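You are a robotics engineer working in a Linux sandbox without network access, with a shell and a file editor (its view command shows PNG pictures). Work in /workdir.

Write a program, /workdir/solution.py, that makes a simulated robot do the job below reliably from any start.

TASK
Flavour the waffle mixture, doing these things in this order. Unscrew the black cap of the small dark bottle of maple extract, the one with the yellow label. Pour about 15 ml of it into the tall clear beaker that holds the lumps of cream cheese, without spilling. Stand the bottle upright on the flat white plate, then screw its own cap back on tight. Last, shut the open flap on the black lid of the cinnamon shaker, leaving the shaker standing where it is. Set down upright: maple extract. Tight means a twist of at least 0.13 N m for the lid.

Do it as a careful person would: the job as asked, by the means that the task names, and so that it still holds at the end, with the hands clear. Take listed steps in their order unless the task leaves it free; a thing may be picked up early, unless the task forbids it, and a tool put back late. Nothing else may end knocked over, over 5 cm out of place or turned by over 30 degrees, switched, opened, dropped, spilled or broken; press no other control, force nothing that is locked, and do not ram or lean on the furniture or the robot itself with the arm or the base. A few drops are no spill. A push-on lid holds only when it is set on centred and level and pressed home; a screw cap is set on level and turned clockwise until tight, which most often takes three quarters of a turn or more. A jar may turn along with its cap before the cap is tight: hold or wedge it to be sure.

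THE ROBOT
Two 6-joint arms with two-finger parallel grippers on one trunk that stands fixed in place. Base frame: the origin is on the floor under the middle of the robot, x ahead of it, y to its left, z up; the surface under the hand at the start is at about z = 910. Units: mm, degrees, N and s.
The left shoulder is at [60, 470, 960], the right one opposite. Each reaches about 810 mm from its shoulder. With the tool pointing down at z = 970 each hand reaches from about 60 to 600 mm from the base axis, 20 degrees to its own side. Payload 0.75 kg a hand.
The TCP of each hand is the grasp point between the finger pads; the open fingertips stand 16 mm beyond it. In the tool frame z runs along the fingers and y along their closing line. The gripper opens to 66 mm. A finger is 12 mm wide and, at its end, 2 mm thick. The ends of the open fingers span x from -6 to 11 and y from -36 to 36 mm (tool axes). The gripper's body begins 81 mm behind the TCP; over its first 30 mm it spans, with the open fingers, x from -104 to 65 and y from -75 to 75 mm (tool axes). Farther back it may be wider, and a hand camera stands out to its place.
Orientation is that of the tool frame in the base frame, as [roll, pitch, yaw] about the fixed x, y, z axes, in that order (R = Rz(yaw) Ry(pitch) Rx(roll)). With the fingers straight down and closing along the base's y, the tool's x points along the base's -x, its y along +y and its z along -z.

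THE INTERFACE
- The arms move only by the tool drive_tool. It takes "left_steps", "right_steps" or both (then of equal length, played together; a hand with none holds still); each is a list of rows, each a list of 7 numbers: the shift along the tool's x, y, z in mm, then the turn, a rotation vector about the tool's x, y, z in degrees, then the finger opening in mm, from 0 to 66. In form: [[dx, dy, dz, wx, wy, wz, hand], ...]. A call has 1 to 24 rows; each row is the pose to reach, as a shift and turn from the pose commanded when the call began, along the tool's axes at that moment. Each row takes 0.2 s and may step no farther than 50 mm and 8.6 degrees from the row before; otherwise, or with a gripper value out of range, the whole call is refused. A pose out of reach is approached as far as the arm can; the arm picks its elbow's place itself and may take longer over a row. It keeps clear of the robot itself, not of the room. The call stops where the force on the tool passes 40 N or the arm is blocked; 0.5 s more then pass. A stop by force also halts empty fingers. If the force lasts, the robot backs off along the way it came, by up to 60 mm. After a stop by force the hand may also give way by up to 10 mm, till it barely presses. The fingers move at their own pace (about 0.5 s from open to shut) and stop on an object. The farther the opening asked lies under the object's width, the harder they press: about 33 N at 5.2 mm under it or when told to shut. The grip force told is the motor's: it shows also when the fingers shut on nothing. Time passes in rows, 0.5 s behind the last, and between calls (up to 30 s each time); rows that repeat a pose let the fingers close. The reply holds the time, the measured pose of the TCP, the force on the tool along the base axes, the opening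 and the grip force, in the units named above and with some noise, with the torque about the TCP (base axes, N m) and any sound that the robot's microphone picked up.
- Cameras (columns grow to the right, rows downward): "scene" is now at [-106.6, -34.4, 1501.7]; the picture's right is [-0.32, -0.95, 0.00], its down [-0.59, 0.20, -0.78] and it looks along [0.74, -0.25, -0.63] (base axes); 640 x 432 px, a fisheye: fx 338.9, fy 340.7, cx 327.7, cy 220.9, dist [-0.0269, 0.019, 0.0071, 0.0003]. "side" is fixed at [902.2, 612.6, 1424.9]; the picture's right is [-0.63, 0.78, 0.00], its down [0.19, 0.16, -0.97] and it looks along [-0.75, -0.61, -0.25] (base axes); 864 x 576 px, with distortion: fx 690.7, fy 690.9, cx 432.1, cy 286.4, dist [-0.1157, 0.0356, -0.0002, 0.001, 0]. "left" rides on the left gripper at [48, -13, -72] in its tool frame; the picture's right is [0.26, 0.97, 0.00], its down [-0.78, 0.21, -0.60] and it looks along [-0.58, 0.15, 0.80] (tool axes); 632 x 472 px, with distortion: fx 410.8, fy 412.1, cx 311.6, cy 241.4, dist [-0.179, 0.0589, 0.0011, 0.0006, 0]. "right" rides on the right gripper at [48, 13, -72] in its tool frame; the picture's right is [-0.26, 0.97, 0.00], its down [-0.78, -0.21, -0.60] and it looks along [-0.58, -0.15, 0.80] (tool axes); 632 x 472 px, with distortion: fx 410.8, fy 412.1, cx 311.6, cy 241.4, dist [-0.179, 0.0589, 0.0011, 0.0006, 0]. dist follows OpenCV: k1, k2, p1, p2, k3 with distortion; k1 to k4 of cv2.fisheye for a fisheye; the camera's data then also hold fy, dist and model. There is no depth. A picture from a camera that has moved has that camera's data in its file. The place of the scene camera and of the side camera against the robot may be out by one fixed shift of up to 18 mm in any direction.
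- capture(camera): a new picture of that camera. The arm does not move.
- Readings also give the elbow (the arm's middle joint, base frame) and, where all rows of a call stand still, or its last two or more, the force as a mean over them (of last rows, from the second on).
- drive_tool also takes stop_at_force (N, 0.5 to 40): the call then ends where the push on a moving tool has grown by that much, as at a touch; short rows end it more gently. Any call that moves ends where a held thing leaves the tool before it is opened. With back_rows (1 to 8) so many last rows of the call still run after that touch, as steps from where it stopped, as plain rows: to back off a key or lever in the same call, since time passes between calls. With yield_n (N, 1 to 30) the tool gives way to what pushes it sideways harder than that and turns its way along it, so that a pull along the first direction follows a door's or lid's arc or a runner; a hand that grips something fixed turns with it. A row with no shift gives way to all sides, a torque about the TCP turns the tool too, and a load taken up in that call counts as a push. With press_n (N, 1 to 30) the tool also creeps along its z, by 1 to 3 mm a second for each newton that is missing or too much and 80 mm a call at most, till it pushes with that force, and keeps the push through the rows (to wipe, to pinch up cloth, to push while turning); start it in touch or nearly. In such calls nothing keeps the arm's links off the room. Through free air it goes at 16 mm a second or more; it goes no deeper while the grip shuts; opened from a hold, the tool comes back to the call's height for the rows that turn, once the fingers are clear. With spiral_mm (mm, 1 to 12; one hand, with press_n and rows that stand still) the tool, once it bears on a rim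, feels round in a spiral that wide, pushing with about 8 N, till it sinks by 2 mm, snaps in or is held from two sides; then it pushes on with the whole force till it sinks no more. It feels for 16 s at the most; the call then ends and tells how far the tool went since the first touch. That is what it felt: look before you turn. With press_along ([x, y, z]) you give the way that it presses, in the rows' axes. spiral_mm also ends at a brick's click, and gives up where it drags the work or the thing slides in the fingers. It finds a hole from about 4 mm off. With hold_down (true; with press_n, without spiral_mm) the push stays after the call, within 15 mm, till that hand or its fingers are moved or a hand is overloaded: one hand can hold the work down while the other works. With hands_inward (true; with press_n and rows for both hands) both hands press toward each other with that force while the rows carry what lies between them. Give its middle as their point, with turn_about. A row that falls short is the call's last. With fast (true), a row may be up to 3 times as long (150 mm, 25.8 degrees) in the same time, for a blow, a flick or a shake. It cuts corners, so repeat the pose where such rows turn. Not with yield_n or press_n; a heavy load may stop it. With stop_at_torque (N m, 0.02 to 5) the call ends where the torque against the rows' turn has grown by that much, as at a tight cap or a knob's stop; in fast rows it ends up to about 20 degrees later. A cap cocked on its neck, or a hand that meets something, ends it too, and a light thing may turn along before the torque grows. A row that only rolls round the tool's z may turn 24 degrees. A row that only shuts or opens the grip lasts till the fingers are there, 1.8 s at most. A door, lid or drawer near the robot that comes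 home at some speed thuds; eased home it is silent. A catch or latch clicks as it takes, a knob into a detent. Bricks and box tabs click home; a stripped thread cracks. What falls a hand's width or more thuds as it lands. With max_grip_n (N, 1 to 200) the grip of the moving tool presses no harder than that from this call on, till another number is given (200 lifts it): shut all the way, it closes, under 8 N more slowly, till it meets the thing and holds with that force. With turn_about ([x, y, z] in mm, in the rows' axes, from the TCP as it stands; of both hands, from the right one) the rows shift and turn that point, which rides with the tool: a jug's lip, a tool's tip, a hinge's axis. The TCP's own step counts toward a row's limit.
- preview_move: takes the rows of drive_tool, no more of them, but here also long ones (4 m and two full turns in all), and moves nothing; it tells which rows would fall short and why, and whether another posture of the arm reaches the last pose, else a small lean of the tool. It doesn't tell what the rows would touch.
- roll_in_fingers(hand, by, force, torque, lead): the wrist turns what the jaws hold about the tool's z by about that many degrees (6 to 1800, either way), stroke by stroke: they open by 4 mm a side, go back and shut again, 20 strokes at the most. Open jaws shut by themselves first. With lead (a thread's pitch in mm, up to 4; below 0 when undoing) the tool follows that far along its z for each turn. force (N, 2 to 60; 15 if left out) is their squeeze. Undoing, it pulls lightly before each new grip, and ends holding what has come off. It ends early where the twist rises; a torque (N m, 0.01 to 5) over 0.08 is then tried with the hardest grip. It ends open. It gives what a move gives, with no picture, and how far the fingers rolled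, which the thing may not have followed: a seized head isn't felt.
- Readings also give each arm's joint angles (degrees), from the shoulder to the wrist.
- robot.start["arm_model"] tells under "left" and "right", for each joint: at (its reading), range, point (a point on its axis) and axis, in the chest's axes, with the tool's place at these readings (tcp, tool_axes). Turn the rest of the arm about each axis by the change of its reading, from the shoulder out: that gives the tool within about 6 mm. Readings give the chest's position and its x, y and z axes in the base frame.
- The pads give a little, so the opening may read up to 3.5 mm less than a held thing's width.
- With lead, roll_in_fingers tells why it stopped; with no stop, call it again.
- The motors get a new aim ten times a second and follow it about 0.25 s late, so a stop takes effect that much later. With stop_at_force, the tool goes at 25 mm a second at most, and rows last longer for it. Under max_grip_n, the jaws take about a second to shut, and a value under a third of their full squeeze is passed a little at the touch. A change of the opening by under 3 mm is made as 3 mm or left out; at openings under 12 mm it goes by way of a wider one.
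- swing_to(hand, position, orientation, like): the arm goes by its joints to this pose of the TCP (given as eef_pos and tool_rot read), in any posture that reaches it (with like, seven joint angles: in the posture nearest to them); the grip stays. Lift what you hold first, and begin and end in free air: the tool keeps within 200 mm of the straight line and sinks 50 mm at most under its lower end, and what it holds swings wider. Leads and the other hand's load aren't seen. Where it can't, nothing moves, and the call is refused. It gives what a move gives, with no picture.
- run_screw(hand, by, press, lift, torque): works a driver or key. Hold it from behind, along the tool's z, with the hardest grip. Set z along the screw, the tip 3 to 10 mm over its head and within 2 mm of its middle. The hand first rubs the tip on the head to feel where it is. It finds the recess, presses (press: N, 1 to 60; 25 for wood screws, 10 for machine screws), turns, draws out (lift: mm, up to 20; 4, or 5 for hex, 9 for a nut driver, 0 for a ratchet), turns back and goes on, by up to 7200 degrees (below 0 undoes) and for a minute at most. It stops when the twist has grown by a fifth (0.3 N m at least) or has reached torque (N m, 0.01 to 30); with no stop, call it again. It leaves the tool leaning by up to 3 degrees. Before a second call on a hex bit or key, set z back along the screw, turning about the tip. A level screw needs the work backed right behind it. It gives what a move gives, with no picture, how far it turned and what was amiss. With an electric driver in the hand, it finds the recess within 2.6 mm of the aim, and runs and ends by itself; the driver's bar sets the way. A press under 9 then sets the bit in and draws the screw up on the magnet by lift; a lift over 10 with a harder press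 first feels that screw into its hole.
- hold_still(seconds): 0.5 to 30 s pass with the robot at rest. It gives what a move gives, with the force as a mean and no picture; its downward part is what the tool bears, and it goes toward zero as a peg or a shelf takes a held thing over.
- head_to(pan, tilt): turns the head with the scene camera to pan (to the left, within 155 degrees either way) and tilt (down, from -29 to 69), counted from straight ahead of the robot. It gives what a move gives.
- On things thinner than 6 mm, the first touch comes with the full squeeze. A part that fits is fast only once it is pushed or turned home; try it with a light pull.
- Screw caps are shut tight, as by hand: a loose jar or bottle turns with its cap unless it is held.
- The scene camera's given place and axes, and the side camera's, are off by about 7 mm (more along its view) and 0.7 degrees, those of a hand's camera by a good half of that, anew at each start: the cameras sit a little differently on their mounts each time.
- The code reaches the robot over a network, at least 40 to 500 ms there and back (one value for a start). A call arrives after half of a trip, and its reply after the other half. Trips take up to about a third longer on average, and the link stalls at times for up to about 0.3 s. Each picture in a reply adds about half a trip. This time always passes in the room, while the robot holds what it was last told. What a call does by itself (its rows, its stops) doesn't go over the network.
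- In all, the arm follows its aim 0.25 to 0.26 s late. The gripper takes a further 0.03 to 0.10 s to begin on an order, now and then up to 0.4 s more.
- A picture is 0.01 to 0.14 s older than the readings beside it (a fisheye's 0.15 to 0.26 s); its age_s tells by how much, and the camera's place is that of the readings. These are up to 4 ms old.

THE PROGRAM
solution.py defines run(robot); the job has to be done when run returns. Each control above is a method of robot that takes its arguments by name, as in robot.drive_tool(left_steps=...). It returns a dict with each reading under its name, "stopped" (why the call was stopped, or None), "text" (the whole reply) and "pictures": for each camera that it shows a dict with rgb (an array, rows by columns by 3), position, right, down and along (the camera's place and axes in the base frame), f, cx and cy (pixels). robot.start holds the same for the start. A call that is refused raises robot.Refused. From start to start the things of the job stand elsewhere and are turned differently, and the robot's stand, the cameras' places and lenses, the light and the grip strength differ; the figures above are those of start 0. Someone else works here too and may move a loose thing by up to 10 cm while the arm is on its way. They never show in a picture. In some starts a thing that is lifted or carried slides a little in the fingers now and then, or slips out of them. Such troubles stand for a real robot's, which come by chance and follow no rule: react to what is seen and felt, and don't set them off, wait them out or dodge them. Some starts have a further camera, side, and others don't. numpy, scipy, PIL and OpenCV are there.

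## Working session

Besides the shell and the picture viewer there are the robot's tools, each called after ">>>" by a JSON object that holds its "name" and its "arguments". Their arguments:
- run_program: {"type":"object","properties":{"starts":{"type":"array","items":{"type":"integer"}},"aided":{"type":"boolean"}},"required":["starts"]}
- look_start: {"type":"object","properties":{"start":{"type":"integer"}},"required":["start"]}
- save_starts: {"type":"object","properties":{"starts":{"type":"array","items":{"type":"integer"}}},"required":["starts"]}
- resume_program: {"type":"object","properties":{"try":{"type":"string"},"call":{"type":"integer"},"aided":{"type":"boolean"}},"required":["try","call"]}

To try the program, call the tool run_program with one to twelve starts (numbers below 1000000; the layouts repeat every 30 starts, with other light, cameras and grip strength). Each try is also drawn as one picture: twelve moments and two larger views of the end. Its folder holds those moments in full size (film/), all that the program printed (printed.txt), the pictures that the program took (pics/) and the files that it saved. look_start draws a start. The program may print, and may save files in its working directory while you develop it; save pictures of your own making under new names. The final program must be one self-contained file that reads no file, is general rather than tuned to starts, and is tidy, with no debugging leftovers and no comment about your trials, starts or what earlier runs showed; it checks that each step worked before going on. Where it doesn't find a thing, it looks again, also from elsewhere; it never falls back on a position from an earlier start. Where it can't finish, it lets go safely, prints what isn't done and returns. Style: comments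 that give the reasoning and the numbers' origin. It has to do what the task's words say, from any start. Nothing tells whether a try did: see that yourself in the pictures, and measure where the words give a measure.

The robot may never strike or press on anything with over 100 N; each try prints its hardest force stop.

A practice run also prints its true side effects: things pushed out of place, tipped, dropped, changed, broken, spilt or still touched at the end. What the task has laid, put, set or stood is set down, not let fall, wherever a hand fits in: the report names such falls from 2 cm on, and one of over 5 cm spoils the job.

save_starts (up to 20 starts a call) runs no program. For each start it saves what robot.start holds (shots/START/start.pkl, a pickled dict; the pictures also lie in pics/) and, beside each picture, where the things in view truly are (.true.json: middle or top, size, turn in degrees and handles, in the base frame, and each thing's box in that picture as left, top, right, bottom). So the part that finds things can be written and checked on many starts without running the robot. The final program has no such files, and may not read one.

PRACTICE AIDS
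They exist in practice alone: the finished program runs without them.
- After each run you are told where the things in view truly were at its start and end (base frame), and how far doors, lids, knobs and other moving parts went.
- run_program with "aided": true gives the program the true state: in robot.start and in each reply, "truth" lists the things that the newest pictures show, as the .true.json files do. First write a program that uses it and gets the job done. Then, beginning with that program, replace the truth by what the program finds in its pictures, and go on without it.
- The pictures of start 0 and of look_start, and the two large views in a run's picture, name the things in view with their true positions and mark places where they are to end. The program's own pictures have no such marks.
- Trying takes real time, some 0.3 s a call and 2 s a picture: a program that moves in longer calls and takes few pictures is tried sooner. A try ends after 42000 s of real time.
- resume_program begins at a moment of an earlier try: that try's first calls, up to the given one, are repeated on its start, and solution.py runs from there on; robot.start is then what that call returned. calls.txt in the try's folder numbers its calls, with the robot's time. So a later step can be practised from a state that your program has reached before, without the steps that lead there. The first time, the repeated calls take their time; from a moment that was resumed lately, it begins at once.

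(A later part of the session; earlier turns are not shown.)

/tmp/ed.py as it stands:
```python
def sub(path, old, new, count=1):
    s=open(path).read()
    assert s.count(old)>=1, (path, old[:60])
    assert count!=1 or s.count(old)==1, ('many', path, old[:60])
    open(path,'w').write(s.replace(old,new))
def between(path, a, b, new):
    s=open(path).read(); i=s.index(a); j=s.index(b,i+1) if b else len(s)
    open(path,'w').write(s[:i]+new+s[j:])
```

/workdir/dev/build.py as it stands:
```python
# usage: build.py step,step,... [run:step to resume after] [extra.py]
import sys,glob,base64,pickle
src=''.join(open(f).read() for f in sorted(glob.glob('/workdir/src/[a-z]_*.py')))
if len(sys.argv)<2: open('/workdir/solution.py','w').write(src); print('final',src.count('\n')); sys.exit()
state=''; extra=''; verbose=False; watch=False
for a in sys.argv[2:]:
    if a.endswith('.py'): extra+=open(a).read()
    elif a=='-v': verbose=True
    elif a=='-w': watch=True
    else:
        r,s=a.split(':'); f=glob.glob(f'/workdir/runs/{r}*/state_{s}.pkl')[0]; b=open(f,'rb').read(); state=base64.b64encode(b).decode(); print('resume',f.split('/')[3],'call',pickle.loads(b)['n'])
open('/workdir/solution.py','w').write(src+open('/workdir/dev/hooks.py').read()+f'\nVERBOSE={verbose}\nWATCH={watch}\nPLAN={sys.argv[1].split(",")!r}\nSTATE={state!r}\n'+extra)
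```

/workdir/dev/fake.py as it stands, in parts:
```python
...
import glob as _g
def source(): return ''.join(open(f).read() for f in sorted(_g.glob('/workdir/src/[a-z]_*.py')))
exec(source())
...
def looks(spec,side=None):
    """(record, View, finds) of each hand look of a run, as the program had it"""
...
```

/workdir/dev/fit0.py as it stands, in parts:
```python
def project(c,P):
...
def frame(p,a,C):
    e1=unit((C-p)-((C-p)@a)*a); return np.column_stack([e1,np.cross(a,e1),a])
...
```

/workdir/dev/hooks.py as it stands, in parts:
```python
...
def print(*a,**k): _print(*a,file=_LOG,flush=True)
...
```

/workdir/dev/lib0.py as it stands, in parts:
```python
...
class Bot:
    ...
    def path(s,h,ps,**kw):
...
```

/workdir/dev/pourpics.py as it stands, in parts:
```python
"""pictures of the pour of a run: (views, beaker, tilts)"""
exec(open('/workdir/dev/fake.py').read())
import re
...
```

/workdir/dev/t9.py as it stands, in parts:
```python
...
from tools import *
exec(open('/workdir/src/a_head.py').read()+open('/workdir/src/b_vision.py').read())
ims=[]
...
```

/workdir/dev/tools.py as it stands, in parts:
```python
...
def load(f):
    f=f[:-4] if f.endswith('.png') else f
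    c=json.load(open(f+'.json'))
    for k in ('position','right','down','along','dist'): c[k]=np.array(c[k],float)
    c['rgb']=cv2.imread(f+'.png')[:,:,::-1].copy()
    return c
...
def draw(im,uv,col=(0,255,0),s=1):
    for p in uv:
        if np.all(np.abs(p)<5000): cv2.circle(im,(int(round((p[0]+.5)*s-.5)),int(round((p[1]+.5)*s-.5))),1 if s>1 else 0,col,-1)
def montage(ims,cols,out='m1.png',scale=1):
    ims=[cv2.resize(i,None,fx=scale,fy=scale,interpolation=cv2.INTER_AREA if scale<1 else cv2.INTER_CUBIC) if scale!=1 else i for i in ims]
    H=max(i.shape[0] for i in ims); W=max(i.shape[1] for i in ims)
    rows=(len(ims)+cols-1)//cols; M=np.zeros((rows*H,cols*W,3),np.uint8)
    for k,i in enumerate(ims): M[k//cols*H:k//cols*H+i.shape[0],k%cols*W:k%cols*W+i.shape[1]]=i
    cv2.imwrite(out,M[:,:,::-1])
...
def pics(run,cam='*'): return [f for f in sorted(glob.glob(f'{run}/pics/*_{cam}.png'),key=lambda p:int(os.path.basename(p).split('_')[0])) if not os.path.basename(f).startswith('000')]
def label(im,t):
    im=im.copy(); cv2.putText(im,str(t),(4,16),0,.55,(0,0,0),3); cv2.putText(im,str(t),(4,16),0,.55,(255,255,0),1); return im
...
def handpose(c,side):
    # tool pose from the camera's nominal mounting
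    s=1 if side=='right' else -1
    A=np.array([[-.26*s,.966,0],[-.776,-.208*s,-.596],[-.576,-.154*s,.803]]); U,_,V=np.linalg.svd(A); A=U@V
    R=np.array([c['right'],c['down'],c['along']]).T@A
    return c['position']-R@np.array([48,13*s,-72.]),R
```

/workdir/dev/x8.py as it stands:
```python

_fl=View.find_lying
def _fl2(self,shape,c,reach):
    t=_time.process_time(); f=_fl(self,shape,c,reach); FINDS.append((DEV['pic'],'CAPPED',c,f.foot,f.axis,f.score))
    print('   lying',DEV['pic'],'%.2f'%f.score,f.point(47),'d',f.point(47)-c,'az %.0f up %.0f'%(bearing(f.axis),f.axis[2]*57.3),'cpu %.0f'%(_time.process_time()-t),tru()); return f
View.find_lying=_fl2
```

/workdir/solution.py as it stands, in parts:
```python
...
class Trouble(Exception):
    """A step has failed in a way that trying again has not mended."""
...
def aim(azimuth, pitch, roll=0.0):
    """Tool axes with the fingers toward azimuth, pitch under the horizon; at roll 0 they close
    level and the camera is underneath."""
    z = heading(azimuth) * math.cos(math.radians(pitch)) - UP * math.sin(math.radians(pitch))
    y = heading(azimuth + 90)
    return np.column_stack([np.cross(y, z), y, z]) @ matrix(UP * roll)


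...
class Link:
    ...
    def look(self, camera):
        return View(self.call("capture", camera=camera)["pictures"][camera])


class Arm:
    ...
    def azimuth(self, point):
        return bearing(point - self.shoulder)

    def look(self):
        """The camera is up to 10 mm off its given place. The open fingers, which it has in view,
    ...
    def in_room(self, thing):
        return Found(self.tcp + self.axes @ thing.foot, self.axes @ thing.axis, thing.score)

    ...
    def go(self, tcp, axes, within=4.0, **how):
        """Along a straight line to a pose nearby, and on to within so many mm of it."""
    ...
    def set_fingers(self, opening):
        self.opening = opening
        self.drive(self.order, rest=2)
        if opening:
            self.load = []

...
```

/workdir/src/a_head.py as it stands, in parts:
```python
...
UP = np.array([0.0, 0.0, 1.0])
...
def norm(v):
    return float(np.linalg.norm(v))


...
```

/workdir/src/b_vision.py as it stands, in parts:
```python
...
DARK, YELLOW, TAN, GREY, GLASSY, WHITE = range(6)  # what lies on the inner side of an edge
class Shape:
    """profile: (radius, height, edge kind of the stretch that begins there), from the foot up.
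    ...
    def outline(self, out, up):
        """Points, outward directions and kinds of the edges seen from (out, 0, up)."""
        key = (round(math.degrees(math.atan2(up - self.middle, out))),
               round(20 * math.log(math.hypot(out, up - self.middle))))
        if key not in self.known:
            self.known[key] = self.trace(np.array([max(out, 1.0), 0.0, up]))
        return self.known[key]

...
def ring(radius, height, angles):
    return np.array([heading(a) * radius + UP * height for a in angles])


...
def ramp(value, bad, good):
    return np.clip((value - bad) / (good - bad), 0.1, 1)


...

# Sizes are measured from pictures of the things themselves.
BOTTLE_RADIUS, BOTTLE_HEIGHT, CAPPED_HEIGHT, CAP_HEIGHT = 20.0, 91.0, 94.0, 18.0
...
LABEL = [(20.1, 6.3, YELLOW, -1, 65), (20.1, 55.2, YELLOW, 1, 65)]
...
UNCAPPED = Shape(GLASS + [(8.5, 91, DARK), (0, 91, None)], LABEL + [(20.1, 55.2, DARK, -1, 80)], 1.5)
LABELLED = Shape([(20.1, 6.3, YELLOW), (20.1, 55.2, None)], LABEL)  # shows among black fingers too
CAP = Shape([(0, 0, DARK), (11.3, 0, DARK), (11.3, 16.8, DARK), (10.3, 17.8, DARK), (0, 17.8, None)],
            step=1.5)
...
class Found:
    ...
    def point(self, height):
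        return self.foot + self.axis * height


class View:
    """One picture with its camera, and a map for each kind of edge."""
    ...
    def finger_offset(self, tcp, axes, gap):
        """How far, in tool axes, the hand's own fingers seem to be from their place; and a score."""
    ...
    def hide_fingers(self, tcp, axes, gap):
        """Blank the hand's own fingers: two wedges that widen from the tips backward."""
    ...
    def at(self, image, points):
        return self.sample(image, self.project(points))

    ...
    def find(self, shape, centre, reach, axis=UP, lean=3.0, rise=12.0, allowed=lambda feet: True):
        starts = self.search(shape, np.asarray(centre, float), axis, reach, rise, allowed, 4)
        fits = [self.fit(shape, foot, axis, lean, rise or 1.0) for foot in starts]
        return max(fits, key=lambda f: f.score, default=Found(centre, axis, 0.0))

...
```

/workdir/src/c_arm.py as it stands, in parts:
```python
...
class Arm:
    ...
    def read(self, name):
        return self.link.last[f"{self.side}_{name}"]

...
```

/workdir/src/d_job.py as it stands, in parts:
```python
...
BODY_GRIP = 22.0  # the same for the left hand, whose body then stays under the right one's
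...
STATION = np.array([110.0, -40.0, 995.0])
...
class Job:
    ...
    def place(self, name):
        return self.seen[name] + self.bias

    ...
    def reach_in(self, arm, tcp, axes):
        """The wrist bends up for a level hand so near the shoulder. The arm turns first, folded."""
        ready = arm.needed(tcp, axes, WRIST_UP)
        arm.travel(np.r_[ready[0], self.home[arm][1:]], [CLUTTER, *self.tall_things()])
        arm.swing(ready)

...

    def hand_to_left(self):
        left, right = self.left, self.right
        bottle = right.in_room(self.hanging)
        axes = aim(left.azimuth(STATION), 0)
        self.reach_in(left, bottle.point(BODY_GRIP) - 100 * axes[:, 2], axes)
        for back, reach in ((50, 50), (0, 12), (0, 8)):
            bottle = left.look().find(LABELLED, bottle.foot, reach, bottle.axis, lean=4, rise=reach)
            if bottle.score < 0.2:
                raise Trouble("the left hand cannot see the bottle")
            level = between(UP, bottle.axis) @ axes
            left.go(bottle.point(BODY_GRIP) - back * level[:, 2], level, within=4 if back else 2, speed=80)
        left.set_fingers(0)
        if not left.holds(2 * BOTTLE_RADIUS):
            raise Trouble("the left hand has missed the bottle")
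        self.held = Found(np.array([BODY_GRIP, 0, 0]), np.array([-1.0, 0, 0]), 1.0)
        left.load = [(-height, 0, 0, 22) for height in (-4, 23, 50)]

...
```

```bash
cd /workdir; cat > dev/leftsee.py <<'EOF'
import sys; sys.path.insert(0,'/workdir/dev')
from tools import *
exec(''.join(open(f).read() for f in sorted(glob.glob('/workdir/src/[a-z]_*.py'))))
np.set_printoptions(precision=1,suppress=True,linewidth=200)
ims=[]
for run in sorted(glob.glob('/workdir/runs/071_*')):
    f=pics(run,'left')[0]; c=load(f); v=View(c); tcp,R=handpose(c,'left')
    off,sc=v.finger_offset(tcp,R,66); v.eye=v.eye-R@off
    v.hide_fingers(tcp,R,66)
    bel=tcp+100*R[:,2]-22*UP
    r=v.find(LABELLED,bel,50,UP,lean=4,rise=50)
    print(run[-7:],os.path.basename(f),'tcp',tcp,'off',off,'%.2f'%sc,'found %.2f'%r.score,r.foot-bel,r.axis[:2]*57.3)
    im=c['rgb'].copy(); fr=v.frame(r.foot,r.axis); X,N,K=LABELLED.outline(*(fr@(v.eye-r.foot))[::2]); draw(im,v.project(r.foot+X@fr),(0,255,0),1.001)
    ims.append(label(im[:330,120:560],run[-7:]+' %.2f'%r.score))
montage(ims,4,scale=.72)
EOF
python3 dev/leftsee.py; grep -h "find ([0-9]*, 'left') LABELLED" runs/06[147]*/log.txt runs/070*/log.txt | awk 'NR%3==1' | cut -c1-110 | sort -k5 | head -12
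```

```text
start20 029_left.png tcp [ 101.2   61.9 1018.1] off [ 1.9  3.8 -6.7] 0.62 found 0.77 [37.   2.9  0.6] [0.2 0.7]
start21 028_left.png tcp [  99.2   59.2 1015. ] off [ 1.3  0.4 -2.5] 0.57 found 0.73 [ 1.5  2.9 10. ] [-0.2  2.2]
start22 070_left.png tcp [  95.9   59.6 1016.7] off [ 2.2  1.4 -5.1] 0.68 found 0.79 [14.7 -0.3 11.7] [4.5 2.9]
start23 079_left.png tcp [ 100.5   59.2 1021.9] off [ 0.5  0.1 -4.9] 0.40 found 0.83 [-12.7   8.6  -9.4] [-0.5  0.1]
start24 067_left.png tcp [ 100.    60.1 1016.3] off [-0.9  0.1  2.4] 0.73 found 0.79 [-24.4  -1.2  -5. ] [-2.8  3.1]
start25 073_left.png tcp [ 101.3   58.7 1011.2] off [ 1.1 -1.6 -4.2] 0.55 found 0.77 [ -6.4 -61.1 -28.1] [-2.7 -1.5]
start26 070_left.png tcp [  95.9   60.7 1019.4] off [ 3.7 -5.3 -5.4] 0.61 found 0.84 [-3.3 -0.8  1.7] [-1.4  2.9]
start27 071_left.png tcp [  99.3   60.  1020.3] off [ 4.3 -1.2 -7.1] 0.85 found 0.84 [-10.1  -2.2   2.4] [0.4 0.5]
start28 075_left.png tcp [  99.5   59.  1016.4] off [ 1.8  2.9 -8. ] 0.61 found 0.70 [ 47.2 -57.8  18.9] [-0.2  0.7]
start29 024_left.png tcp [  98.8   58.2 1021.3] off [-2.  -1.1 -1.5] 0.62 found 0.75 [  7.2   2.8 -19.9] [ 0.8 -4. ]
   find (58, 'left') LABELLED 0.68 [ 131.5  -41.2 1000.6] d [20.7 -0.1  1.5] lean [2.  2.6]
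   find (66, 'left') LABELLED 0.68 [132.  -41.5 995.9] d [21.2 -1.   1. ] lean [2.  2.4]
   find (60, 'left') LABELLED 0.69 [ 136.2  -41.9 1000.2] d [23.4 -1.4  4.1] lean [2.6 2.6]
   find (54, 'left') LABELLED 0.70 [ 143.9  -35.9 1008.9] d [33.4  6.9 10.7] lean [4.1 4.6]
   find (56, 'left') LABELLED 0.70 [ 145.8  -36.6 1003.2] d [34.6  3.3  9.3] lean [3.9 4.1]
   find (106, 'left') LABELLED 0.71 [  98.4  -36.5 1000.8] d [-12.2   3.9   8.3] lean [ 0.1 -3.1]
   find (23, 'left') LABELLED 0.72 [ 118.6  -32.6 1003.5] d [7.4 8.3 9.7] lean [-0.7  1.7]
   find (23, 'left') LABELLED 0.72 [ 120.1  -27.4 1010. ] d [8.7 9.1 9.9] lean [-1.1  0.6]
   find (24, 'left') LABELLED 0.72 [120.7 -54.7 995.2] d [ 12.8 -12.1  -2.8] lean [1.4 0.9]
   find (59, 'left') LABELLED 0.72 [125.6 -38.5 989.9] d [12.9  1.7 -5.1] lean [-2.4  0.7]
   find (23, 'left') LABELLED 0.73 [119.9 -34.8 991. ] d [ 8.1  5.4 10.8] lean [-2.3  5. ]
   find (58, 'left') LABELLED 0.73 [122.3 -38.2 986.4] d [11.7  1.9 -6.1] lean [-2.  -1.6]
```

View /workdir/m1.png

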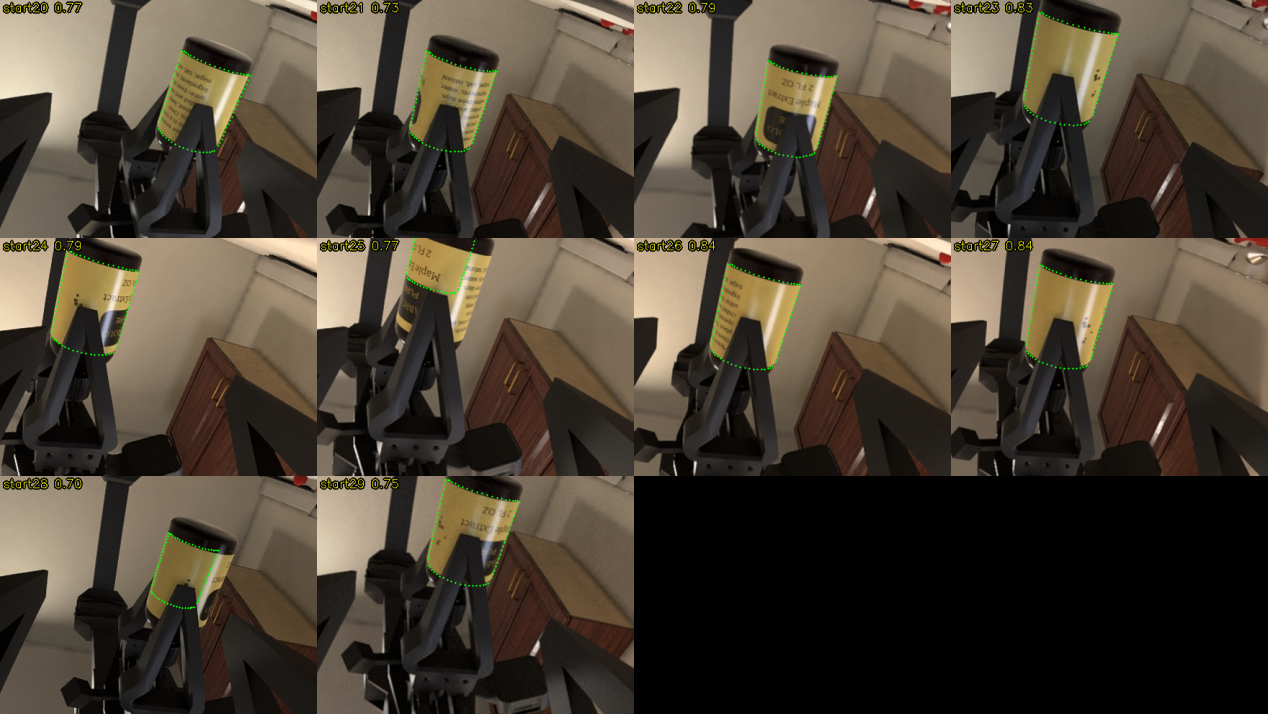

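```bash
cd /workdir; cat > dev/leftsee.py <<'EOF'
import sys; sys.path.insert(0,'/workdir/dev')
from tools import *
exec(''.join(open(f).read() for f in sorted(glob.glob('/workdir/src/[a-z]_*.py'))))
np.set_printoptions(precision=1,suppress=True,linewidth=200)
def whole_label(view, place):
    around = place(np.vstack([ring(24, height, (-90, 90)) for height in range(10, 52, 5)] + [ring(20, 60, range(-60, 61, 15))]))
    return ramp((view.at(view.maps[YELLOW], around) > 1).mean(-1), 0.4, 0)
WHOLE=Shape([(20.1, 6.3, YELLOW), (20.1, 55.2, None)], LABEL, filling=whole_label)
out=[]
runs=[r for r in sorted(glob.glob('/workdir/runs/0[4567]*')) if int(os.path.basename(r)[:3])>=int(sys.argv[1])]
for run in runs:
    fs=pics(run,'left')
    if not fs: continue
    c=load(fs[0]); tcp,R=handpose(c,'left')
    if norm(tcp-[100,60,1017])>25: continue
    v=View(c); off,sc=v.finger_offset(tcp,R,66)
    if sc>.5: v.eye=v.eye-R@off
    v.hide_fingers(tcp,R,66)
    bel=tcp+100*R[:,2]-22*UP; rs=[]
    for sh in (LABELLED,WHOLE):
        for sh_ in (0,1):
            b=bel+sh_*np.array([1.3,.7,2.1])
            r=v.find(sh,b,50,UP,lean=4,rise=50); rs.append(np.r_[r.foot-bel,r.score])
    rs=np.array(rs); out.append(rs)
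    if np.ptp(rs[:,:3],axis=0).max()>5: print(run[-13:],'|'.join('%s %.2f'%(x[:3],x[3]) for x in rs),flush=True)
out=np.array(out); print(len(out)); print('min',out[:,2].min(0),'max',out[:,2].max(0),'sd',out[:,2].std(0),'mean',out[:,2].mean(0)); print(np.percentile(out[:,:,3]*100,[0,5,50],axis=0))
EOF
time python3 dev/leftsee.py 56
```

```text
/066_start151 [ 12.1  -5.4 -11.1] 0.65|[  9.3   0.7 -13.5] 0.64|[ 12.2  -5.5 -11.1] 0.65|[  9.2   1.  -13.7] 0.64
s/071_start25 [ -6.4 -60.8 -28.2] 0.77|[ -6.4 -61.  -28.1] 0.77|[ -7.7   0.5 -16.5] 0.73|[ -7.7   0.6 -16.5] 0.72
s/071_start28 [ 47.2 -57.8  18.8] 0.70|[32.6 -4.6  6.5] 0.70|[32.5 -4.4  6.4] 0.70|[32.5 -4.2  6.3] 0.70
47
min [-33.1 -12.1 -19.9   0.7] max [38.4 14.  11.7  0.8] sd [18.1  6.1  7.1  0.1] mean [ 6.   0.9 -1.   0.8]
[[65.  64.2 65.  64.4]
 [68.8 68.7 68.9 68.7]
 [79.2 79.2 79.3 79.3]]
real	5m21.318s
user	5m16.206s
sys	0m5.325s
```

```bash
cd /workdir; cat > dev/labelfill.py <<'EOF'
import sys; sys.path.insert(0,'/workdir/dev')
from tools import *
exec(''.join(open(f).read() for f in sorted(glob.glob('/workdir/src/[a-z]_*.py'))))
np.set_printoptions(precision=2,suppress=True,linewidth=200)
def whole_label(view, place):
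    around = place(np.vstack([ring(24, height, (-90, 90)) for height in range(10, 52, 5)] + [ring(20, 60, range(-60, 61, 15))]))
    return ramp((view.at(view.maps[YELLOW], around) > 1).mean(-1), 0.4, 0)
res={}
for run in [r for r in sorted(glob.glob('/workdir/runs/0[67]*')) if os.path.exists(r+'/looks.pkl') and int(os.path.basename(r)[:3])>=61]:
    C,F=pickle.load(open(run+'/log.pkl','rb')); L={l['n']:l for l in pickle.load(open(run+'/looks.pkl','rb'))}
    byp={}
    for f in pics(run):
        byp[(os.path.basename(f).split('_')[1][:-4],tuple(np.round(json.load(open(f[:-4]+'.json'))['position'],1)))]=f
    for (n,cam),sh,cen,foot,axis,sc in F:
        if sh!='LABELLED' or cam=='scene' or sc<.3 or n not in L: continue
        f=byp.get((cam,tuple(np.round(L[n]['pos'],1))))
        if not f: continue
        v=View(load(f)); v.eye,v.axes=L[n]['eye'],L[n]['vaxes']; fr=v.frame(foot,axis)
        w=whole_label(v,lambda p:foot+p@fr); res.setdefault(cam,[]).append(w)
        if w<.8: print(f[-36:],cam,'%.2f %.2f'%(sc,w),foot-cen)
for k,v in res.items(): print(k,len(v),np.percentile(v,[0,2,5,10,50]))
EOF
time python3 dev/labelfill.py; grep -h "" runs/0[67]*/printed.txt 2>/dev/null | head -3; python3 - <<'EOF'
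import glob,json,numpy as np
out=[]
for s in range(30):
    for f in glob.glob(f'/workdir/shots/{s}/pics/*.true.json'):
        T={t['name']:t for t in json.load(open(f))['things']}
        if 'side plate' in T:
            c=T['side plate'].get('centre') or T['side plate'].get('middle'); out.append((s,int(np.hypot(c[0]-60,c[1]+470)))); break
print(out)
EOF
```

```text
runs/065_start127/pics/185_right.png right 0.75 0.10 [1.58 0.04 9.77]
runs/066_start133/pics/017_right.png right 0.54 0.63 [-0.54 -0.83 13.75]
runs/066_start133/pics/019_right.png right 0.81 0.35 [-0.92  0.5  10.56]
runs/066_start134/pics/021_right.png right 0.55 0.10 [ 0.35 -0.27  9.58]
runs/066_start134/pics/024_right.png right 0.74 0.10 [-0.9   1.07 13.99]
runs/066_start135/pics/022_right.png right 0.75 0.63 [ 1.64 -0.94 10.09]
runs/066_start135/pics/062_right.png right 0.67 0.35 [-0.51  2.13 14.69]
runs/066_start135/pics/066_right.png right 0.81 0.26 [-0.7   0.35 10.36]
runs/066_start137/pics/017_right.png right 0.58 0.35 [-0.31  0.14  8.35]
runs/066_start137/pics/020_right.png right 0.83 0.26 [-1.15  0.52 15.68]
runs/066_start138/pics/020_right.png right 0.77 0.63 [-0.4   0.92 10.01]
runs/066_start138/pics/060_right.png right 0.74 0.26 [-0.55  0.75 13.58]
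runs/066_start138/pics/064_right.png right 0.84 0.26 [-2.16  0.62  6.6 ]
runs/066_start139/pics/019_right.png right 0.86 0.72 [0.75 0.16 9.75]
runs/066_start139/pics/061_right.png right 0.68 0.44 [-1.2   1.09 13.41]
runs/066_start139/pics/065_right.png right 0.83 0.17 [-0.92  0.39  9.26]
runs/066_start150/pics/062_right.png right 0.78 0.10 [-0.78  0.44  8.1 ]
runs/066_start151/pics/032_right.png right 0.77 0.72 [ 2.69  0.54 11.13]
runs/066_start152/pics/061_right.png right 0.70 0.63 [ 0.03 -0.15  9.85]
runs/066_start152/pics/065_right.png right 0.78 0.63 [-1.37  0.58 13.51]
runs/066_start153/pics/061_right.png right 0.64 0.44 [-0.65  0.68 12.61]
runs/066_start153/pics/064_right.png right 0.86 0.44 [-1.37  0.58 12.63]
runs/066_start154/pics/021_right.png right 0.61 0.10 [ 0.49 -0.62  9.36]
runs/066_start154/pics/023_right.png right 0.77 0.26 [-1.34  1.   14.06]
runs/067_start133/pics/017_right.png right 0.49 0.54 [-0.54 -1.25 14.16]
runs/067_start133/pics/019_right.png right 0.77 0.35 [-0.77  0.57 11.57]
runs/067_start133/pics/179_right.png right 0.82 0.10 [ 3.56 -1.3  15.19]
runs/067_start134/pics/020_right.png right 0.48 0.54 [ 0.29 -0.41 13.15]
runs/067_start134/pics/023_right.png right 0.72 0.17 [-0.47  0.32  9.57]
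runs/067_start134/pics/209_right.png right 0.77 0.10 [ 1.3   1.89 11.84]
runs/067_start135/pics/023_right.png right 0.79 0.72 [-0.81 -0.33 10.3 ]
runs/067_start135/pics/058_right.png right 0.64 0.35 [-0.68  1.74 15.06]
runs/067_start135/pics/062_right.png right 0.83 0.10 [-0.76  0.29  9.45]
runs/067_start135/pics/221_right.png right 0.77 0.35 [ 1.77 -1.06 15.01]
runs/067_start136/pics/066_right.png right 0.82 0.44 [-1.23  0.58 11.26]
runs/067_start136/pics/215_right.png right 0.80 0.10 [ 0.48 -0.5  13.97]
runs/067_start137/pics/017_right.png right 0.59 0.26 [-0.84  0.09  8.79]
runs/067_start137/pics/020_right.png right 0.82 0.35 [-1.07  0.63 15.29]
runs/067_start137/pics/169_right.png right 0.72 0.26 [ 0.17  0.86 11.27]
runs/067_start138/pics/024_right.png right 0.78 0.54 [-0.23  0.47 10.25]
runs/067_start138/pics/064_right.png right 0.75 0.44 [-0.61  0.24 13.78]
runs/067_start138/pics/068_right.png right 0.84 0.17 [-1.1   0.3   9.87]
runs/067_start138/pics/221_right.png right 0.75 0.35 [ 1.77 -0.68 11.41]
runs/067_start139/pics/061_right.png right 0.68 0.72 [-0.6  -1.25 13.22]
runs/067_start139/pics/065_right.png right 0.83 0.35 [-0.83  0.52 10.9 ]
runs/067_start139/pics/209_right.png right 0.75 0.26 [-0.28 -1.04 11.59]
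runs/067_start150/pics/057_right.png right 0.79 0.17 [-0.59  0.36  9.4 ]
runs/067_start150/pics/225_right.png right 0.82 0.44 [ 1.42 -0.28 13.32]
runs/067_start151/pics/064_right.png right 0.62 0.72 [-1.02  2.29 16.4 ]
runs/067_start151/pics/068_right.png right 0.82 0.44 [-2.22 -0.06 -0.08]
runs/067_start151/pics/223_right.png right 0.80 0.44 [ 1.51 -2.1  13.7 ]
runs/067_start152/pics/059_right.png right 0.68 0.54 [ 0.16 -0.24  9.33]
runs/067_start152/pics/063_right.png right 0.86 0.63 [-1.7   1.04 15.39]
runs/067_start152/pics/209_right.png right 0.85 0.26 [ 2.   -1.18 14.92]
runs/067_start153/pics/273_right.png right 0.78 0.54 [ 1.36 -0.79 13.2 ]
runs/067_start154/pics/021_right.png right 0.62 0.10 [ 0.95 -0.91  9.07]
runs/067_start154/pics/023_right.png right 0.80 0.35 [-1.39  1.08 14.39]
runs/067_start154/pics/184_right.png right 0.71 0.10 [1.05 0.17 8.  ]
runs/069_start151/pics/223_right.png right 0.79 0.17 [ 1.17 -3.08 14.85]
runs/070_start133/pics/017_right.png right 0.53 0.44 [-0.59 -0.72 14.73]
runs/070_start133/pics/019_right.png right 0.82 0.17 [-0.85  0.39  9.47]
runs/070_start133/pics/179_right.png right 0.82 0.10 [ 2.99 -1.43 14.5 ]
runs/070_start134/pics/020_right.png right 0.49 0.10 [0.26 0.3  9.46]
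runs/070_start134/pics/023_right.png right 0.71 0.26 [-1.1   0.54 13.39]
runs/070_start134/pics/186_right.png right 0.79 0.10 [ 0.58  1.42 12.66]
runs/070_start135/pics/021_right.png right 0.74 0.72 [ 0.37 -0.06  9.86]
runs/070_start135/pics/059_right.png right 0.63 0.63 [-0.56  1.38 14.15]
runs/070_start135/pics/063_right.png right 0.82 0.17 [-1.13  0.44 11.72]
runs/070_start135/pics/220_right.png right 0.78 0.26 [ 2.01 -0.73 15.07]
runs/070_start136/pics/217_right.png right 0.85 0.35 [ 0.31 -0.58 13.61]
runs/070_start137/pics/017_right.png right 0.57 0.44 [-0.54  0.3   8.24]
runs/070_start137/pics/019_right.png right 0.83 0.17 [-1.2   0.49 15.71]
runs/070_start137/pics/194_right.png right 0.80 0.17 [ 0.69  0.5  14.26]
runs/070_start138/pics/037_right.png right 0.75 0.54 [-2.23  1.12 10.31]
runs/070_start138/pics/082_right.png right 0.76 0.63 [-0.6   2.14 14.87]
runs/070_start138/pics/086_right.png right 0.84 0.26 [-1.27 -0.15 10.52]
runs/070_start138/pics/224_right.png right 0.77 0.35 [ 2.48 -0.69 12.1 ]
runs/070_start139/pics/066_right.png right 0.66 0.35 [-0.22  1.6  12.11]
runs/070_start139/pics/070_right.png right 0.84 0.35 [-1.08  0.74 11.74]
runs/070_start139/pics/220_right.png right 0.75 0.26 [ 0.12 -0.65 13.24]
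runs/070_start150/pics/064_right.png right 0.80 0.35 [-0.94  0.56  9.42]
runs/070_start150/pics/234_right.png right 0.78 0.26 [ 2.54  0.84 11.32]
runs/070_start152/pics/060_right.png right 0.83 0.26 [-1.72  0.88 15.01]
runs/070_start152/pics/211_right.png right 0.85 0.17 [ 2.03 -1.36 14.42]
runs/070_start153/pics/023_right.png right 0.80 0.72 [-2.54 -0.78 10.05]
runs/070_start153/pics/059_right.png right 0.67 0.35 [-0.85 -0.65 13.38]
runs/070_start153/pics/062_right.png right 0.88 0.44 [-2.29  0.66  9.24]
runs/070_start153/pics/210_right.png right 0.69 0.54 [ 2.28 -1.24 11.84]
runs/070_start154/pics/020_right.png right 0.59 0.10 [-0.18  0.57  9.54]
runs/070_start154/pics/022_right.png right 0.80 0.10 [-1.14  1.02 14.15]
runs/070_start154/pics/168_right.png right 0.71 0.26 [ 1.98 -0.1  10.48]
runs/070_start155/pics/021_right.png right 0.49 0.35 [ 0.54 -0.43 10.06]
runs/070_start155/pics/024_right.png right 0.72 0.17 [-1.12  0.21 13.18]
runs/070_start155/pics/165_right.png right 0.83 0.35 [ 1.42  0.38 13.06]
right 116 [0.1  0.1  0.1  0.1  0.35]
left 111 [0.81 0.81 0.81 1.   1.  ]
 fallen bottle")
<run_path>.Trouble: no room or reach to take the fallen bottle

[(0, 375), (1, 393), (2, 318), (3, 409), (4, 288), (5, 322), (6, 365), (7, 285), (8, 410), (9, 316), (10, 432), (11, 526), (12, 376), (13, 318), (14, 366), (15, 411), (16, 420), (17, 382), (18, 351), (19, 478)]
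real	0m14.318s
user	0m13.176s
sys	0m0.473s
```

```bash
cd /workdir; cat > /tmp/e1.py <<'EOF'
exec(open('/tmp/ed.py').read())
sub('/workdir/src/b_vision.py','''# Sizes are measured from pictures''','''def label_ends(view, place):
    """Seen from the side, a glint and the black print can mark off a patch that looks like the
    whole label of a farther bottle. But then there is more yellow round it."""
    around = np.vstack([*(ring(24, height, (-90, 90)) for height in range(10, 52, 5)),
                        ring(20, 60, range(-60, 61, 15))])
    return ramp((view.at(view.maps[YELLOW], place(around)) > 1).mean(-1), 0.4, 0)


# Sizes are measured from pictures''')
sub('/workdir/src/b_vision.py','''LABELLED = Shape([(20.1, 6.3, YELLOW), (20.1, 55.2, None)], LABEL)  # shows among black fingers too
''','''LABELLED, LABELLED_SIDE = (Shape([(20.1, 6.3, YELLOW), (20.1, 55.2, None)], LABEL, filling=filling)
                           for filling in (None, label_ends))  # these show among black fingers too
''')
between('/workdir/src/d_job.py','    def hand_to_left(self):','        left.set_fingers(0)\n        if not left.holds','''    def reach_round(self, bottle, axes):
        """Bring the open left fingers round the bottle, looking before each step. The two arms
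        disagree about its place by up to 40 mm sideways, but only by 15 mm along the left one."""
        left = self.left
        for back, reach, rise in ((50, 50, 35), (0, 12, 12), (0, 8, 8)):
            foot = bottle.foot
            bottle = left.look().find(LABELLED_SIDE, foot, reach, bottle.axis, lean=4, rise=rise,
                                      allowed=lambda feet: np.abs((feet - foot) @ axes[:, 2]) < 25)
            if bottle.score < 0.2:
                return False
            level = between(UP, bottle.axis) @ axes
            left.go(bottle.point(BODY_GRIP) - back * level[:, 2], level, within=4 if back else 2, speed=80)
        return True

    def hand_to_left(self):
        left, bottle = self.left, self.right.in_room(self.hanging)
        axes = aim(left.azimuth(STATION), 0)
        lookout = bottle.point(BODY_GRIP - 12) - 100 * axes[:, 2]  # a little low, as the camera looks upward
        self.reach_in(left, lookout, axes)
        for aside in (20, -20, 0):
            if self.reach_round(bottle, axes):
                break
            left.go(left.tcp + ((lookout - left.tcp) @ axes[:, 2]) * axes[:, 2], left.axes, within=10, speed=80)
            left.go(lookout + aside * axes[:, 1], axes, speed=80)
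        else:
            raise Trouble("the left hand cannot see the bottle")
''')
EOF
cat /tmp/ed.py; python3 /tmp/e1.py; sed -n '/def reach_round/,/def unscrew/p' src/d_job.py | tail -16; cat dev/x12.py; python3 dev/build.py fetch_bottle,hand_to_left,unscrew,park_cap,stand_on_plate,pick_cap,set_cap_on,screw_tight dev/x4.py dev/x8.py dev/x12.py; python3 -m py_compile solution.py
```

```text
def sub(path, old, new, count=1):
    s=open(path).read()
    assert s.count(old)>=1, (path, old[:60])
    assert count!=1 or s.count(old)==1, ('many', path, old[:60])
    open(path,'w').write(s.replace(old,new))
def between(path, a, b, new):
    s=open(path).read(); i=s.index(a); j=s.index(b,i+1) if b else len(s)
    open(path,'w').write(s[:i]+new+s[j:])
        lookout = bottle.point(BODY_GRIP - 12) - 100 * axes[:, 2]  # a little low, as the camera looks upward
        self.reach_in(left, lookout, axes)
        for aside in (20, -20, 0):
            if self.reach_round(bottle, axes):
                break
            left.go(left.tcp + ((lookout - left.tcp) @ axes[:, 2]) * axes[:, 2], left.axes, within=10, speed=80)
            left.go(lookout + aside * axes[:, 1], axes, speed=80)
        else:
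            raise Trouble("the left hand cannot see the bottle")
        left.set_fingers(0)
        if not left.holds(2 * BOTTLE_RADIUS):
            raise Trouble("the left hand has missed the bottle")
        self.held = Found(np.array([BODY_GRIP, 0, 0]), np.array([-1.0, 0, 0]), 1.0)
        left.load = [(-height, 0, 0, 22) for height in (-4, 23, 50)]

    def unscrew(self):

_pu=Arm.push
def _pu2(self,more,roll=0.):
    r=_pu(self,more,roll)
    if more>9.5: show(self,'push %d'%more); print([l for l in self.link.last['text'].split('\n') if 'so far' in l])
    return r
Arm.push=_pu2
def deaf(job):
    class S(set):
        def __contains__(s,x): return False
    job.link.heard=S()
    job.shut_flap()
```

>>> {"name": "run_program", "arguments": {"starts": [24,54,84,25,28], "aided": true}}

```text
start 24: the program ran to its end; ended at 554 s after 447 calls; force stops 12, the hardest at 40 N; side effects: none; picture: runs/072_start24/film.png
truly, at the start (base frame, mm): maple extract bottle middle [479.0, -46.0, 955.0], turned -179.0 degrees; mixing beaker middle [529.0, 135.0, 1005.0], turned -67.0 degrees; side plate middle [552.0, -226.0, 920.0], turned 43.0 degrees; cinnamon shaker flap middle [579.0, 280.0, 1055.0], turned to 88.0 degrees (shut 0.0, open 110.0); cinnamon shaker cap middle [580.0, 280.0, 1029.0], turned -90.0 degrees; cinnamon shaker middle [580.0, 280.0, 972.0], turned -90.0 degrees; cream cheese slice middle [515.0, 130.0, 971.0]
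truly, at the end (base frame, mm): maple extract bottle middle [522.0, -232.0, 962.0], turned 118.0 degrees; mixing beaker middle [529.0, 135.0, 1005.0], turned -67.0 degrees; side plate middle [552.0, -227.0, 920.0], turned 41.0 degrees; cinnamon shaker flap middle [579.0, 280.0, 1055.0], turned to 88.0 degrees (shut 0.0, open 110.0); lid middle [522.0, -232.0, 1002.0], turned -179.0 degrees; tongs middle [714.0, -331.0, 925.0], turned -90.0 degrees; stick blender middle [775.0, -241.0, 940.0], turned -90.0 degrees; blender button middle [775.0, -132.0, 969.0], slid to -0.0 (shut 0.0, open 3.0); left gadget drawer middle [647.0, -193.0, 758.0], slid to 0.0 (shut 0.0, open 360.0); cinnamon shaker cap middle [580.0, 280.0, 1029.0], turned -90.0 degrees; cream cheese slice middle [515.0, 130.0, 971.0]; cream cheese lump middle [527.0, 139.0, 939.0]; sweetener bottle cap middle [718.0, 85.0, 917.0], turned -90.0 degrees; blender cord middle [895.0, -113.0, 931.0]; cinnamon shaker middle [580.0, 280.0, 972.0], turned -90.0 degrees; paper towel middle [840.0, -538.0, 911.0], its own corners [[703.0, -468.0, 911.0], [708.0, -618.0, 911.0], [977.0, -608.0, 911.0], [972.0, -458.0, 911.0]], 100% lying open
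truly, parts that move: cinnamon shaker flap turns from 0 (shut) to 110 (open) degrees: 88 at the start, 88 to 88 on the way, 88 at the end; blender button slides from 0 (shut) to 3 (open) mm: -0 at the start, -0 to -0 on the way, -0 at the end; left gadget drawer slides from 0 (shut) to 360 (open) mm: 0 at the start, 0 to 0 on the way, 0 at the end; cutlery drawer slides from 0 (shut) to 360 (open) mm: 0 at the start, 0 to 0 on the way, 0 at the end; right gadget drawer slides from 0 (shut) to 360 (open) mm: 0 at the start, 0 to 0 on the way, 0 at the end
rouble("the cap does not tighten")
<run_path>.Trouble: the cap does not tighten

start 54: the program ran to its end; ended at 206 s after 152 calls; force stops 0; side effects: none; picture: runs/072_start54/film.png
truly, at the start (base frame, mm): maple extract bottle middle [479.0, -46.0, 955.0], turned -179.0 degrees; mixing beaker middle [529.0, 135.0, 1005.0], turned -67.0 degrees; side plate middle [552.0, -226.0, 920.0], turned 43.0 degrees; cinnamon shaker flap middle [579.0, 280.0, 1055.0], turned to 88.0 degrees (shut 0.0, open 110.0); cinnamon shaker cap middle [580.0, 280.0, 1029.0], turned -90.0 degrees; cinnamon shaker middle [580.0, 280.0, 972.0], turned -90.0 degrees; cream cheese slice middle [515.0, 130.0, 971.0]
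truly, at the end (base frame, mm): maple extract bottle middle [525.0, -239.0, 962.0], turned -23.0 degrees; mixing beaker middle [529.0, 135.0, 1005.0], turned -67.0 degrees; side plate middle [552.0, -226.0, 920.0], turned 43.0 degrees; cinnamon shaker flap middle [579.0, 280.0, 1055.0], turned to 88.0 degrees (shut 0.0, open 110.0); lid middle [522.0, -422.0, 919.0], turned -151.0 degrees; tongs middle [714.0, -331.0, 925.0], turned -90.0 degrees; stick blender middle [775.0, -241.0, 940.0], turned -90.0 degrees; blender button middle [775.0, -132.0, 969.0], slid to -0.0 (shut 0.0, open 3.0); left gadget drawer middle [647.0, -193.0, 758.0], slid to 0.0 (shut 0.0, open 360.0); cinnamon shaker cap middle [580.0, 280.0, 1029.0], turned -90.0 degrees; cream cheese slice middle [515.0, 130.0, 971.0]; cream cheese lump middle [527.0, 139.0, 939.0]; sweetener bottle cap middle [718.0, 85.0, 917.0], turned -90.0 degrees; cinnamon shaker middle [580.0, 280.0, 972.0], turned -90.0 degrees; blender cord middle [895.0, -113.0, 931.0]; paper towel middle [840.0, -538.0, 911.0], its own corners [[703.0, -468.0, 911.0], [708.0, -618.0, 911.0], [977.0, -608.0, 911.0], [972.0, -458.0, 911.0]], 100% lying open
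truly, parts that move: cinnamon shaker flap turns from 0 (shut) to 110 (open) degrees: 88 at the start, 88 to 88 on the way, 88 at the end; blender button slides from 0 (shut) to 3 (open) mm: -0 at the start, -0 to -0 on the way, -0 at the end; left gadget drawer slides from 0 (shut) to 360 (open) mm: 0 at the start, 0 to 0 on the way, 0 at the end; cutlery drawer slides from 0 (shut) to 360 (open) mm: 0 at the start, 0 to 0 on the way, 0 at the end; right gadget drawer slides from 0 (shut) to 360 (open) mm: 0 at the start, 0 to 0 on the way, 0 at the end
st()}")
<run_path>.Trouble: the right hand cannot reach [536.0, -255.0, 1060.0]

start 84: the program ran to its end; ended at 203 s after 153 calls; force stops 0; side effects: none; picture: runs/072_start84/film.png
truly, at the start (base frame, mm): maple extract bottle middle [479.0, -46.0, 955.0], turned -179.0 degrees; mixing beaker middle [529.0, 135.0, 1005.0], turned -67.0 degrees; side plate middle [552.0, -226.0, 920.0], turned 43.0 degrees; cinnamon shaker flap middle [579.0, 280.0, 1055.0], turned to 88.0 degrees (shut 0.0, open 110.0); cinnamon shaker cap middle [580.0, 280.0, 1029.0], turned -90.0 degrees; cinnamon shaker middle [580.0, 280.0, 972.0], turned -90.0 degrees; cream cheese slice middle [515.0, 130.0, 971.0]
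truly, at the end (base frame, mm): maple extract bottle middle [526.0, -238.0, 962.0], turned -26.0 degrees; mixing beaker middle [529.0, 135.0, 1005.0], turned -67.0 degrees; side plate middle [552.0, -226.0, 920.0], turned 43.0 degrees; cinnamon shaker flap middle [579.0, 280.0, 1055.0], turned to 88.0 degrees (shut 0.0, open 110.0); lid middle [525.0, -408.0, 919.0], turned -149.0 degrees; tongs middle [714.0, -331.0, 925.0], turned -90.0 degrees; stick blender middle [775.0, -241.0, 940.0], turned -90.0 degrees; blender button middle [775.0, -132.0, 969.0], slid to -0.0 (shut 0.0, open 3.0); left gadget drawer middle [647.0, -193.0, 758.0], slid to 0.0 (shut 0.0, open 360.0); cinnamon shaker cap middle [580.0, 280.0, 1029.0], turned -90.0 degrees; cream cheese slice middle [515.0, 130.0, 971.0]; cream cheese lump middle [527.0, 139.0, 939.0]; sweetener bottle cap middle [718.0, 85.0, 917.0], turned -90.0 degrees; cinnamon shaker middle [580.0, 280.0, 972.0], turned -90.0 degrees; blender cord middle [895.0, -113.0, 931.0]; paper towel middle [840.0, -538.0, 911.0], its own corners [[703.0, -468.0, 911.0], [708.0, -618.0, 911.0], [977.0, -608.0, 911.0], [972.0, -458.0, 911.0]], 100% lying open
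truly, parts that move: cinnamon shaker flap turns from 0 (shut) to 110 (open) degrees: 88 at the start, 88 to 88 on the way, 88 at the end; blender button slides from 0 (shut) to 3 (open) mm: -0 at the start, -0 to -0 on the way, -0 at the end; left gadget drawer slides from 0 (shut) to 360 (open) mm: 0 at the start, 0 to 0 on the way, 0 at the end; cutlery drawer slides from 0 (shut) to 360 (open) mm: 0 at the start, 0 to 0 on the way, 0 at the end; right gadget drawer slides from 0 (shut) to 360 (open) mm: 0 at the start, 0 to 0 on the way, 0 at the end
st()}")
<run_path>.Trouble: the right hand cannot reach [535.0, -254.0, 1060.0]

start 25: the program ran to its end; ended at 580 s after 414 calls; force stops 0; side effects: none; picture: runs/072_start25/film.png
truly, at the start (base frame, mm): maple extract bottle middle [535.0, 8.0, 955.0], turned -65.0 degrees; mixing beaker middle [442.0, 131.0, 1005.0], turned -52.0 degrees; side plate middle [421.0, -250.0, 920.0], turned 94.0 degrees; cinnamon shaker flap middle [429.0, 330.0, 1055.0], turned to 88.0 degrees (shut 0.0, open 110.0); cinnamon shaker cap middle [430.0, 330.0, 1029.0], turned -90.0 degrees; cinnamon shaker middle [430.0, 330.0, 972.0], turned -90.0 degrees; cereal bowl middle [614.0, 527.0, 962.0], turned -90.0 degrees; blender beater disc middle [625.0, -367.0, 940.0], turned to -0.0 degrees (shut 0.0, open 360.0); tongs middle [564.0, -281.0, 925.0], turned -90.0 degrees; cream cheese slice middle [431.0, 122.0, 971.0]; cream cheese lump middle [440.0, 134.0, 939.0]
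truly, at the end (base frame, mm): maple extract bottle middle [421.0, -249.0, 962.0], turned 87.0 degrees; mixing beaker middle [442.0, 131.0, 1005.0], turned -52.0 degrees; side plate middle [421.0, -250.0, 920.0], turned 94.0 degrees; cinnamon shaker flap middle [429.0, 330.0, 1055.0], turned to 88.0 degrees (shut 0.0, open 110.0); lid middle [421.0, -249.0, 1002.0], turned 117.0 degrees; tongs middle [564.0, -281.0, 925.0], turned -90.0 degrees; cinnamon shaker cap middle [430.0, 330.0, 1029.0], turned -90.0 degrees; stick blender middle [625.0, -191.0, 940.0], turned -90.0 degrees; blender button middle [625.0, -82.0, 969.0], slid to -0.0 (shut 0.0, open 3.0); cinnamon shaker middle [430.0, 330.0, 972.0], turned -90.0 degrees; left gadget drawer middle [497.0, -143.0, 758.0], slid to 0.0 (shut 0.0, open 360.0); paper towel middle [690.0, -488.0, 911.0], its own corners [[553.0, -418.0, 911.0], [558.0, -568.0, 911.0], [827.0, -558.0, 911.0], [822.0, -408.0, 911.0]], 100% lying open; cream cheese slice middle [431.0, 122.0, 971.0]; blender cord middle [745.0, -63.0, 931.0]; cereal bowl middle [614.0, 527.0, 962.0], turned -90.0 degrees; cream cheese lump middle [440.0, 134.0, 939.0]
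truly, parts that move: cinnamon shaker flap turns from 0 (shut) to 110 (open) degrees: 88 at the start, 88 to 88 on the way, 88 at the end; blender beater disc turns from 0 (shut) to 360 (open) degrees: -0 at the start, -0 to -0 on the way, -0 at the end; blender button slides from 0 (shut) to 3 (open) mm: -0 at the start, -0 to -0 on the way, -0 at the end; left gadget drawer slides from 0 (shut) to 360 (open) mm: 0 at the start, 0 to 0 on the way, 0 at the end; right gadget drawer slides from 0 (shut) to 360 (open) mm: 0 at the start, 0 to 0 on the way, 0 at the end

start 28: the program ran to its end; ended at 434 s after 352 calls; force stops 2, the hardest at 40 N; side effects: none; picture: runs/072_start28/film.png
truly, at the start (base frame, mm): maple extract bottle middle [341.0, -112.0, 955.0], turned 177.0 degrees; mixing beaker middle [403.0, 7.0, 1005.0], turned 89.0 degrees; side plate middle [340.0, -251.0, 920.0], turned -179.0 degrees; cinnamon shaker flap middle [379.0, 130.0, 1055.0], turned to 88.0 degrees (shut 0.0, open 110.0); tongs middle [514.0, -481.0, 925.0], turned -90.0 degrees; cereal bowl middle [564.0, 327.0, 962.0], turned -90.0 degrees; cinnamon shaker cap middle [380.0, 130.0, 1029.0], turned -90.0 degrees; stick blender middle [575.0, -391.0, 940.0], turned -90.0 degrees; blender button middle [575.0, -282.0, 969.0], slid to -0.0 (shut 0.0, open 3.0); lid middle [341.0, -112.0, 995.0], turned 177.0 degrees; cinnamon shaker middle [380.0, 130.0, 972.0], turned -90.0 degrees; left gadget drawer middle [447.0, -343.0, 758.0], slid to 0.0 (shut 0.0, open 360.0)
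truly, at the end (base frame, mm): maple extract bottle middle [332.0, -255.0, 962.0], turned 91.0 degrees; mixing beaker middle [403.0, 7.0, 1005.0], turned 89.0 degrees; side plate middle [340.0, -251.0, 920.0], turned -179.0 degrees; cinnamon shaker flap middle [379.0, 130.0, 1055.0], turned to 88.0 degrees (shut 0.0, open 110.0); lid middle [332.0, -255.0, 1002.0], turned 175.0 degrees; blender button middle [575.0, -282.0, 969.0], slid to -0.0 (shut 0.0, open 3.0); stick blender middle [575.0, -391.0, 940.0], turned -90.0 degrees; cream cheese lump middle [403.0, 3.0, 939.0]; cream cheese slice middle [417.0, 6.0, 971.0]; sweetener bottle cap middle [518.0, -65.0, 917.0], turned -90.0 degrees; left gadget drawer middle [447.0, -343.0, 758.0], slid to 0.0 (shut 0.0, open 360.0); tongs middle [514.0, -481.0, 925.0], turned -90.0 degrees; cereal bowl middle [564.0, 327.0, 962.0], turned -90.0 degrees; blender cord middle [695.0, -263.0, 931.0]; cinnamon shaker cap middle [380.0, 130.0, 1029.0], turned -90.0 degrees; cinnamon shaker middle [380.0, 130.0, 972.0], turned -90.0 degrees
truly, parts that move: cinnamon shaker flap turns from 0 (shut) to 110 (open) degrees: 88 at the start, 88 to 88 on the way, 88 at the end; blender button slides from 0 (shut) to 3 (open) mm: -0 at the start, -0 to -0 on the way, -0 at the end; left gadget drawer slides from 0 (shut) to 360 (open) mm: 0 at the start, 0 to 0 on the way, 0 at the end; cutlery drawer slides from 0 (shut) to 360 (open) mm: 0 at the start, 0 to 0 on the way, 0 at the end; right gadget drawer slides from 0 (shut) to 360 (open) mm: 0 at the start, 0 to 0 on the way, 0 at the end
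```

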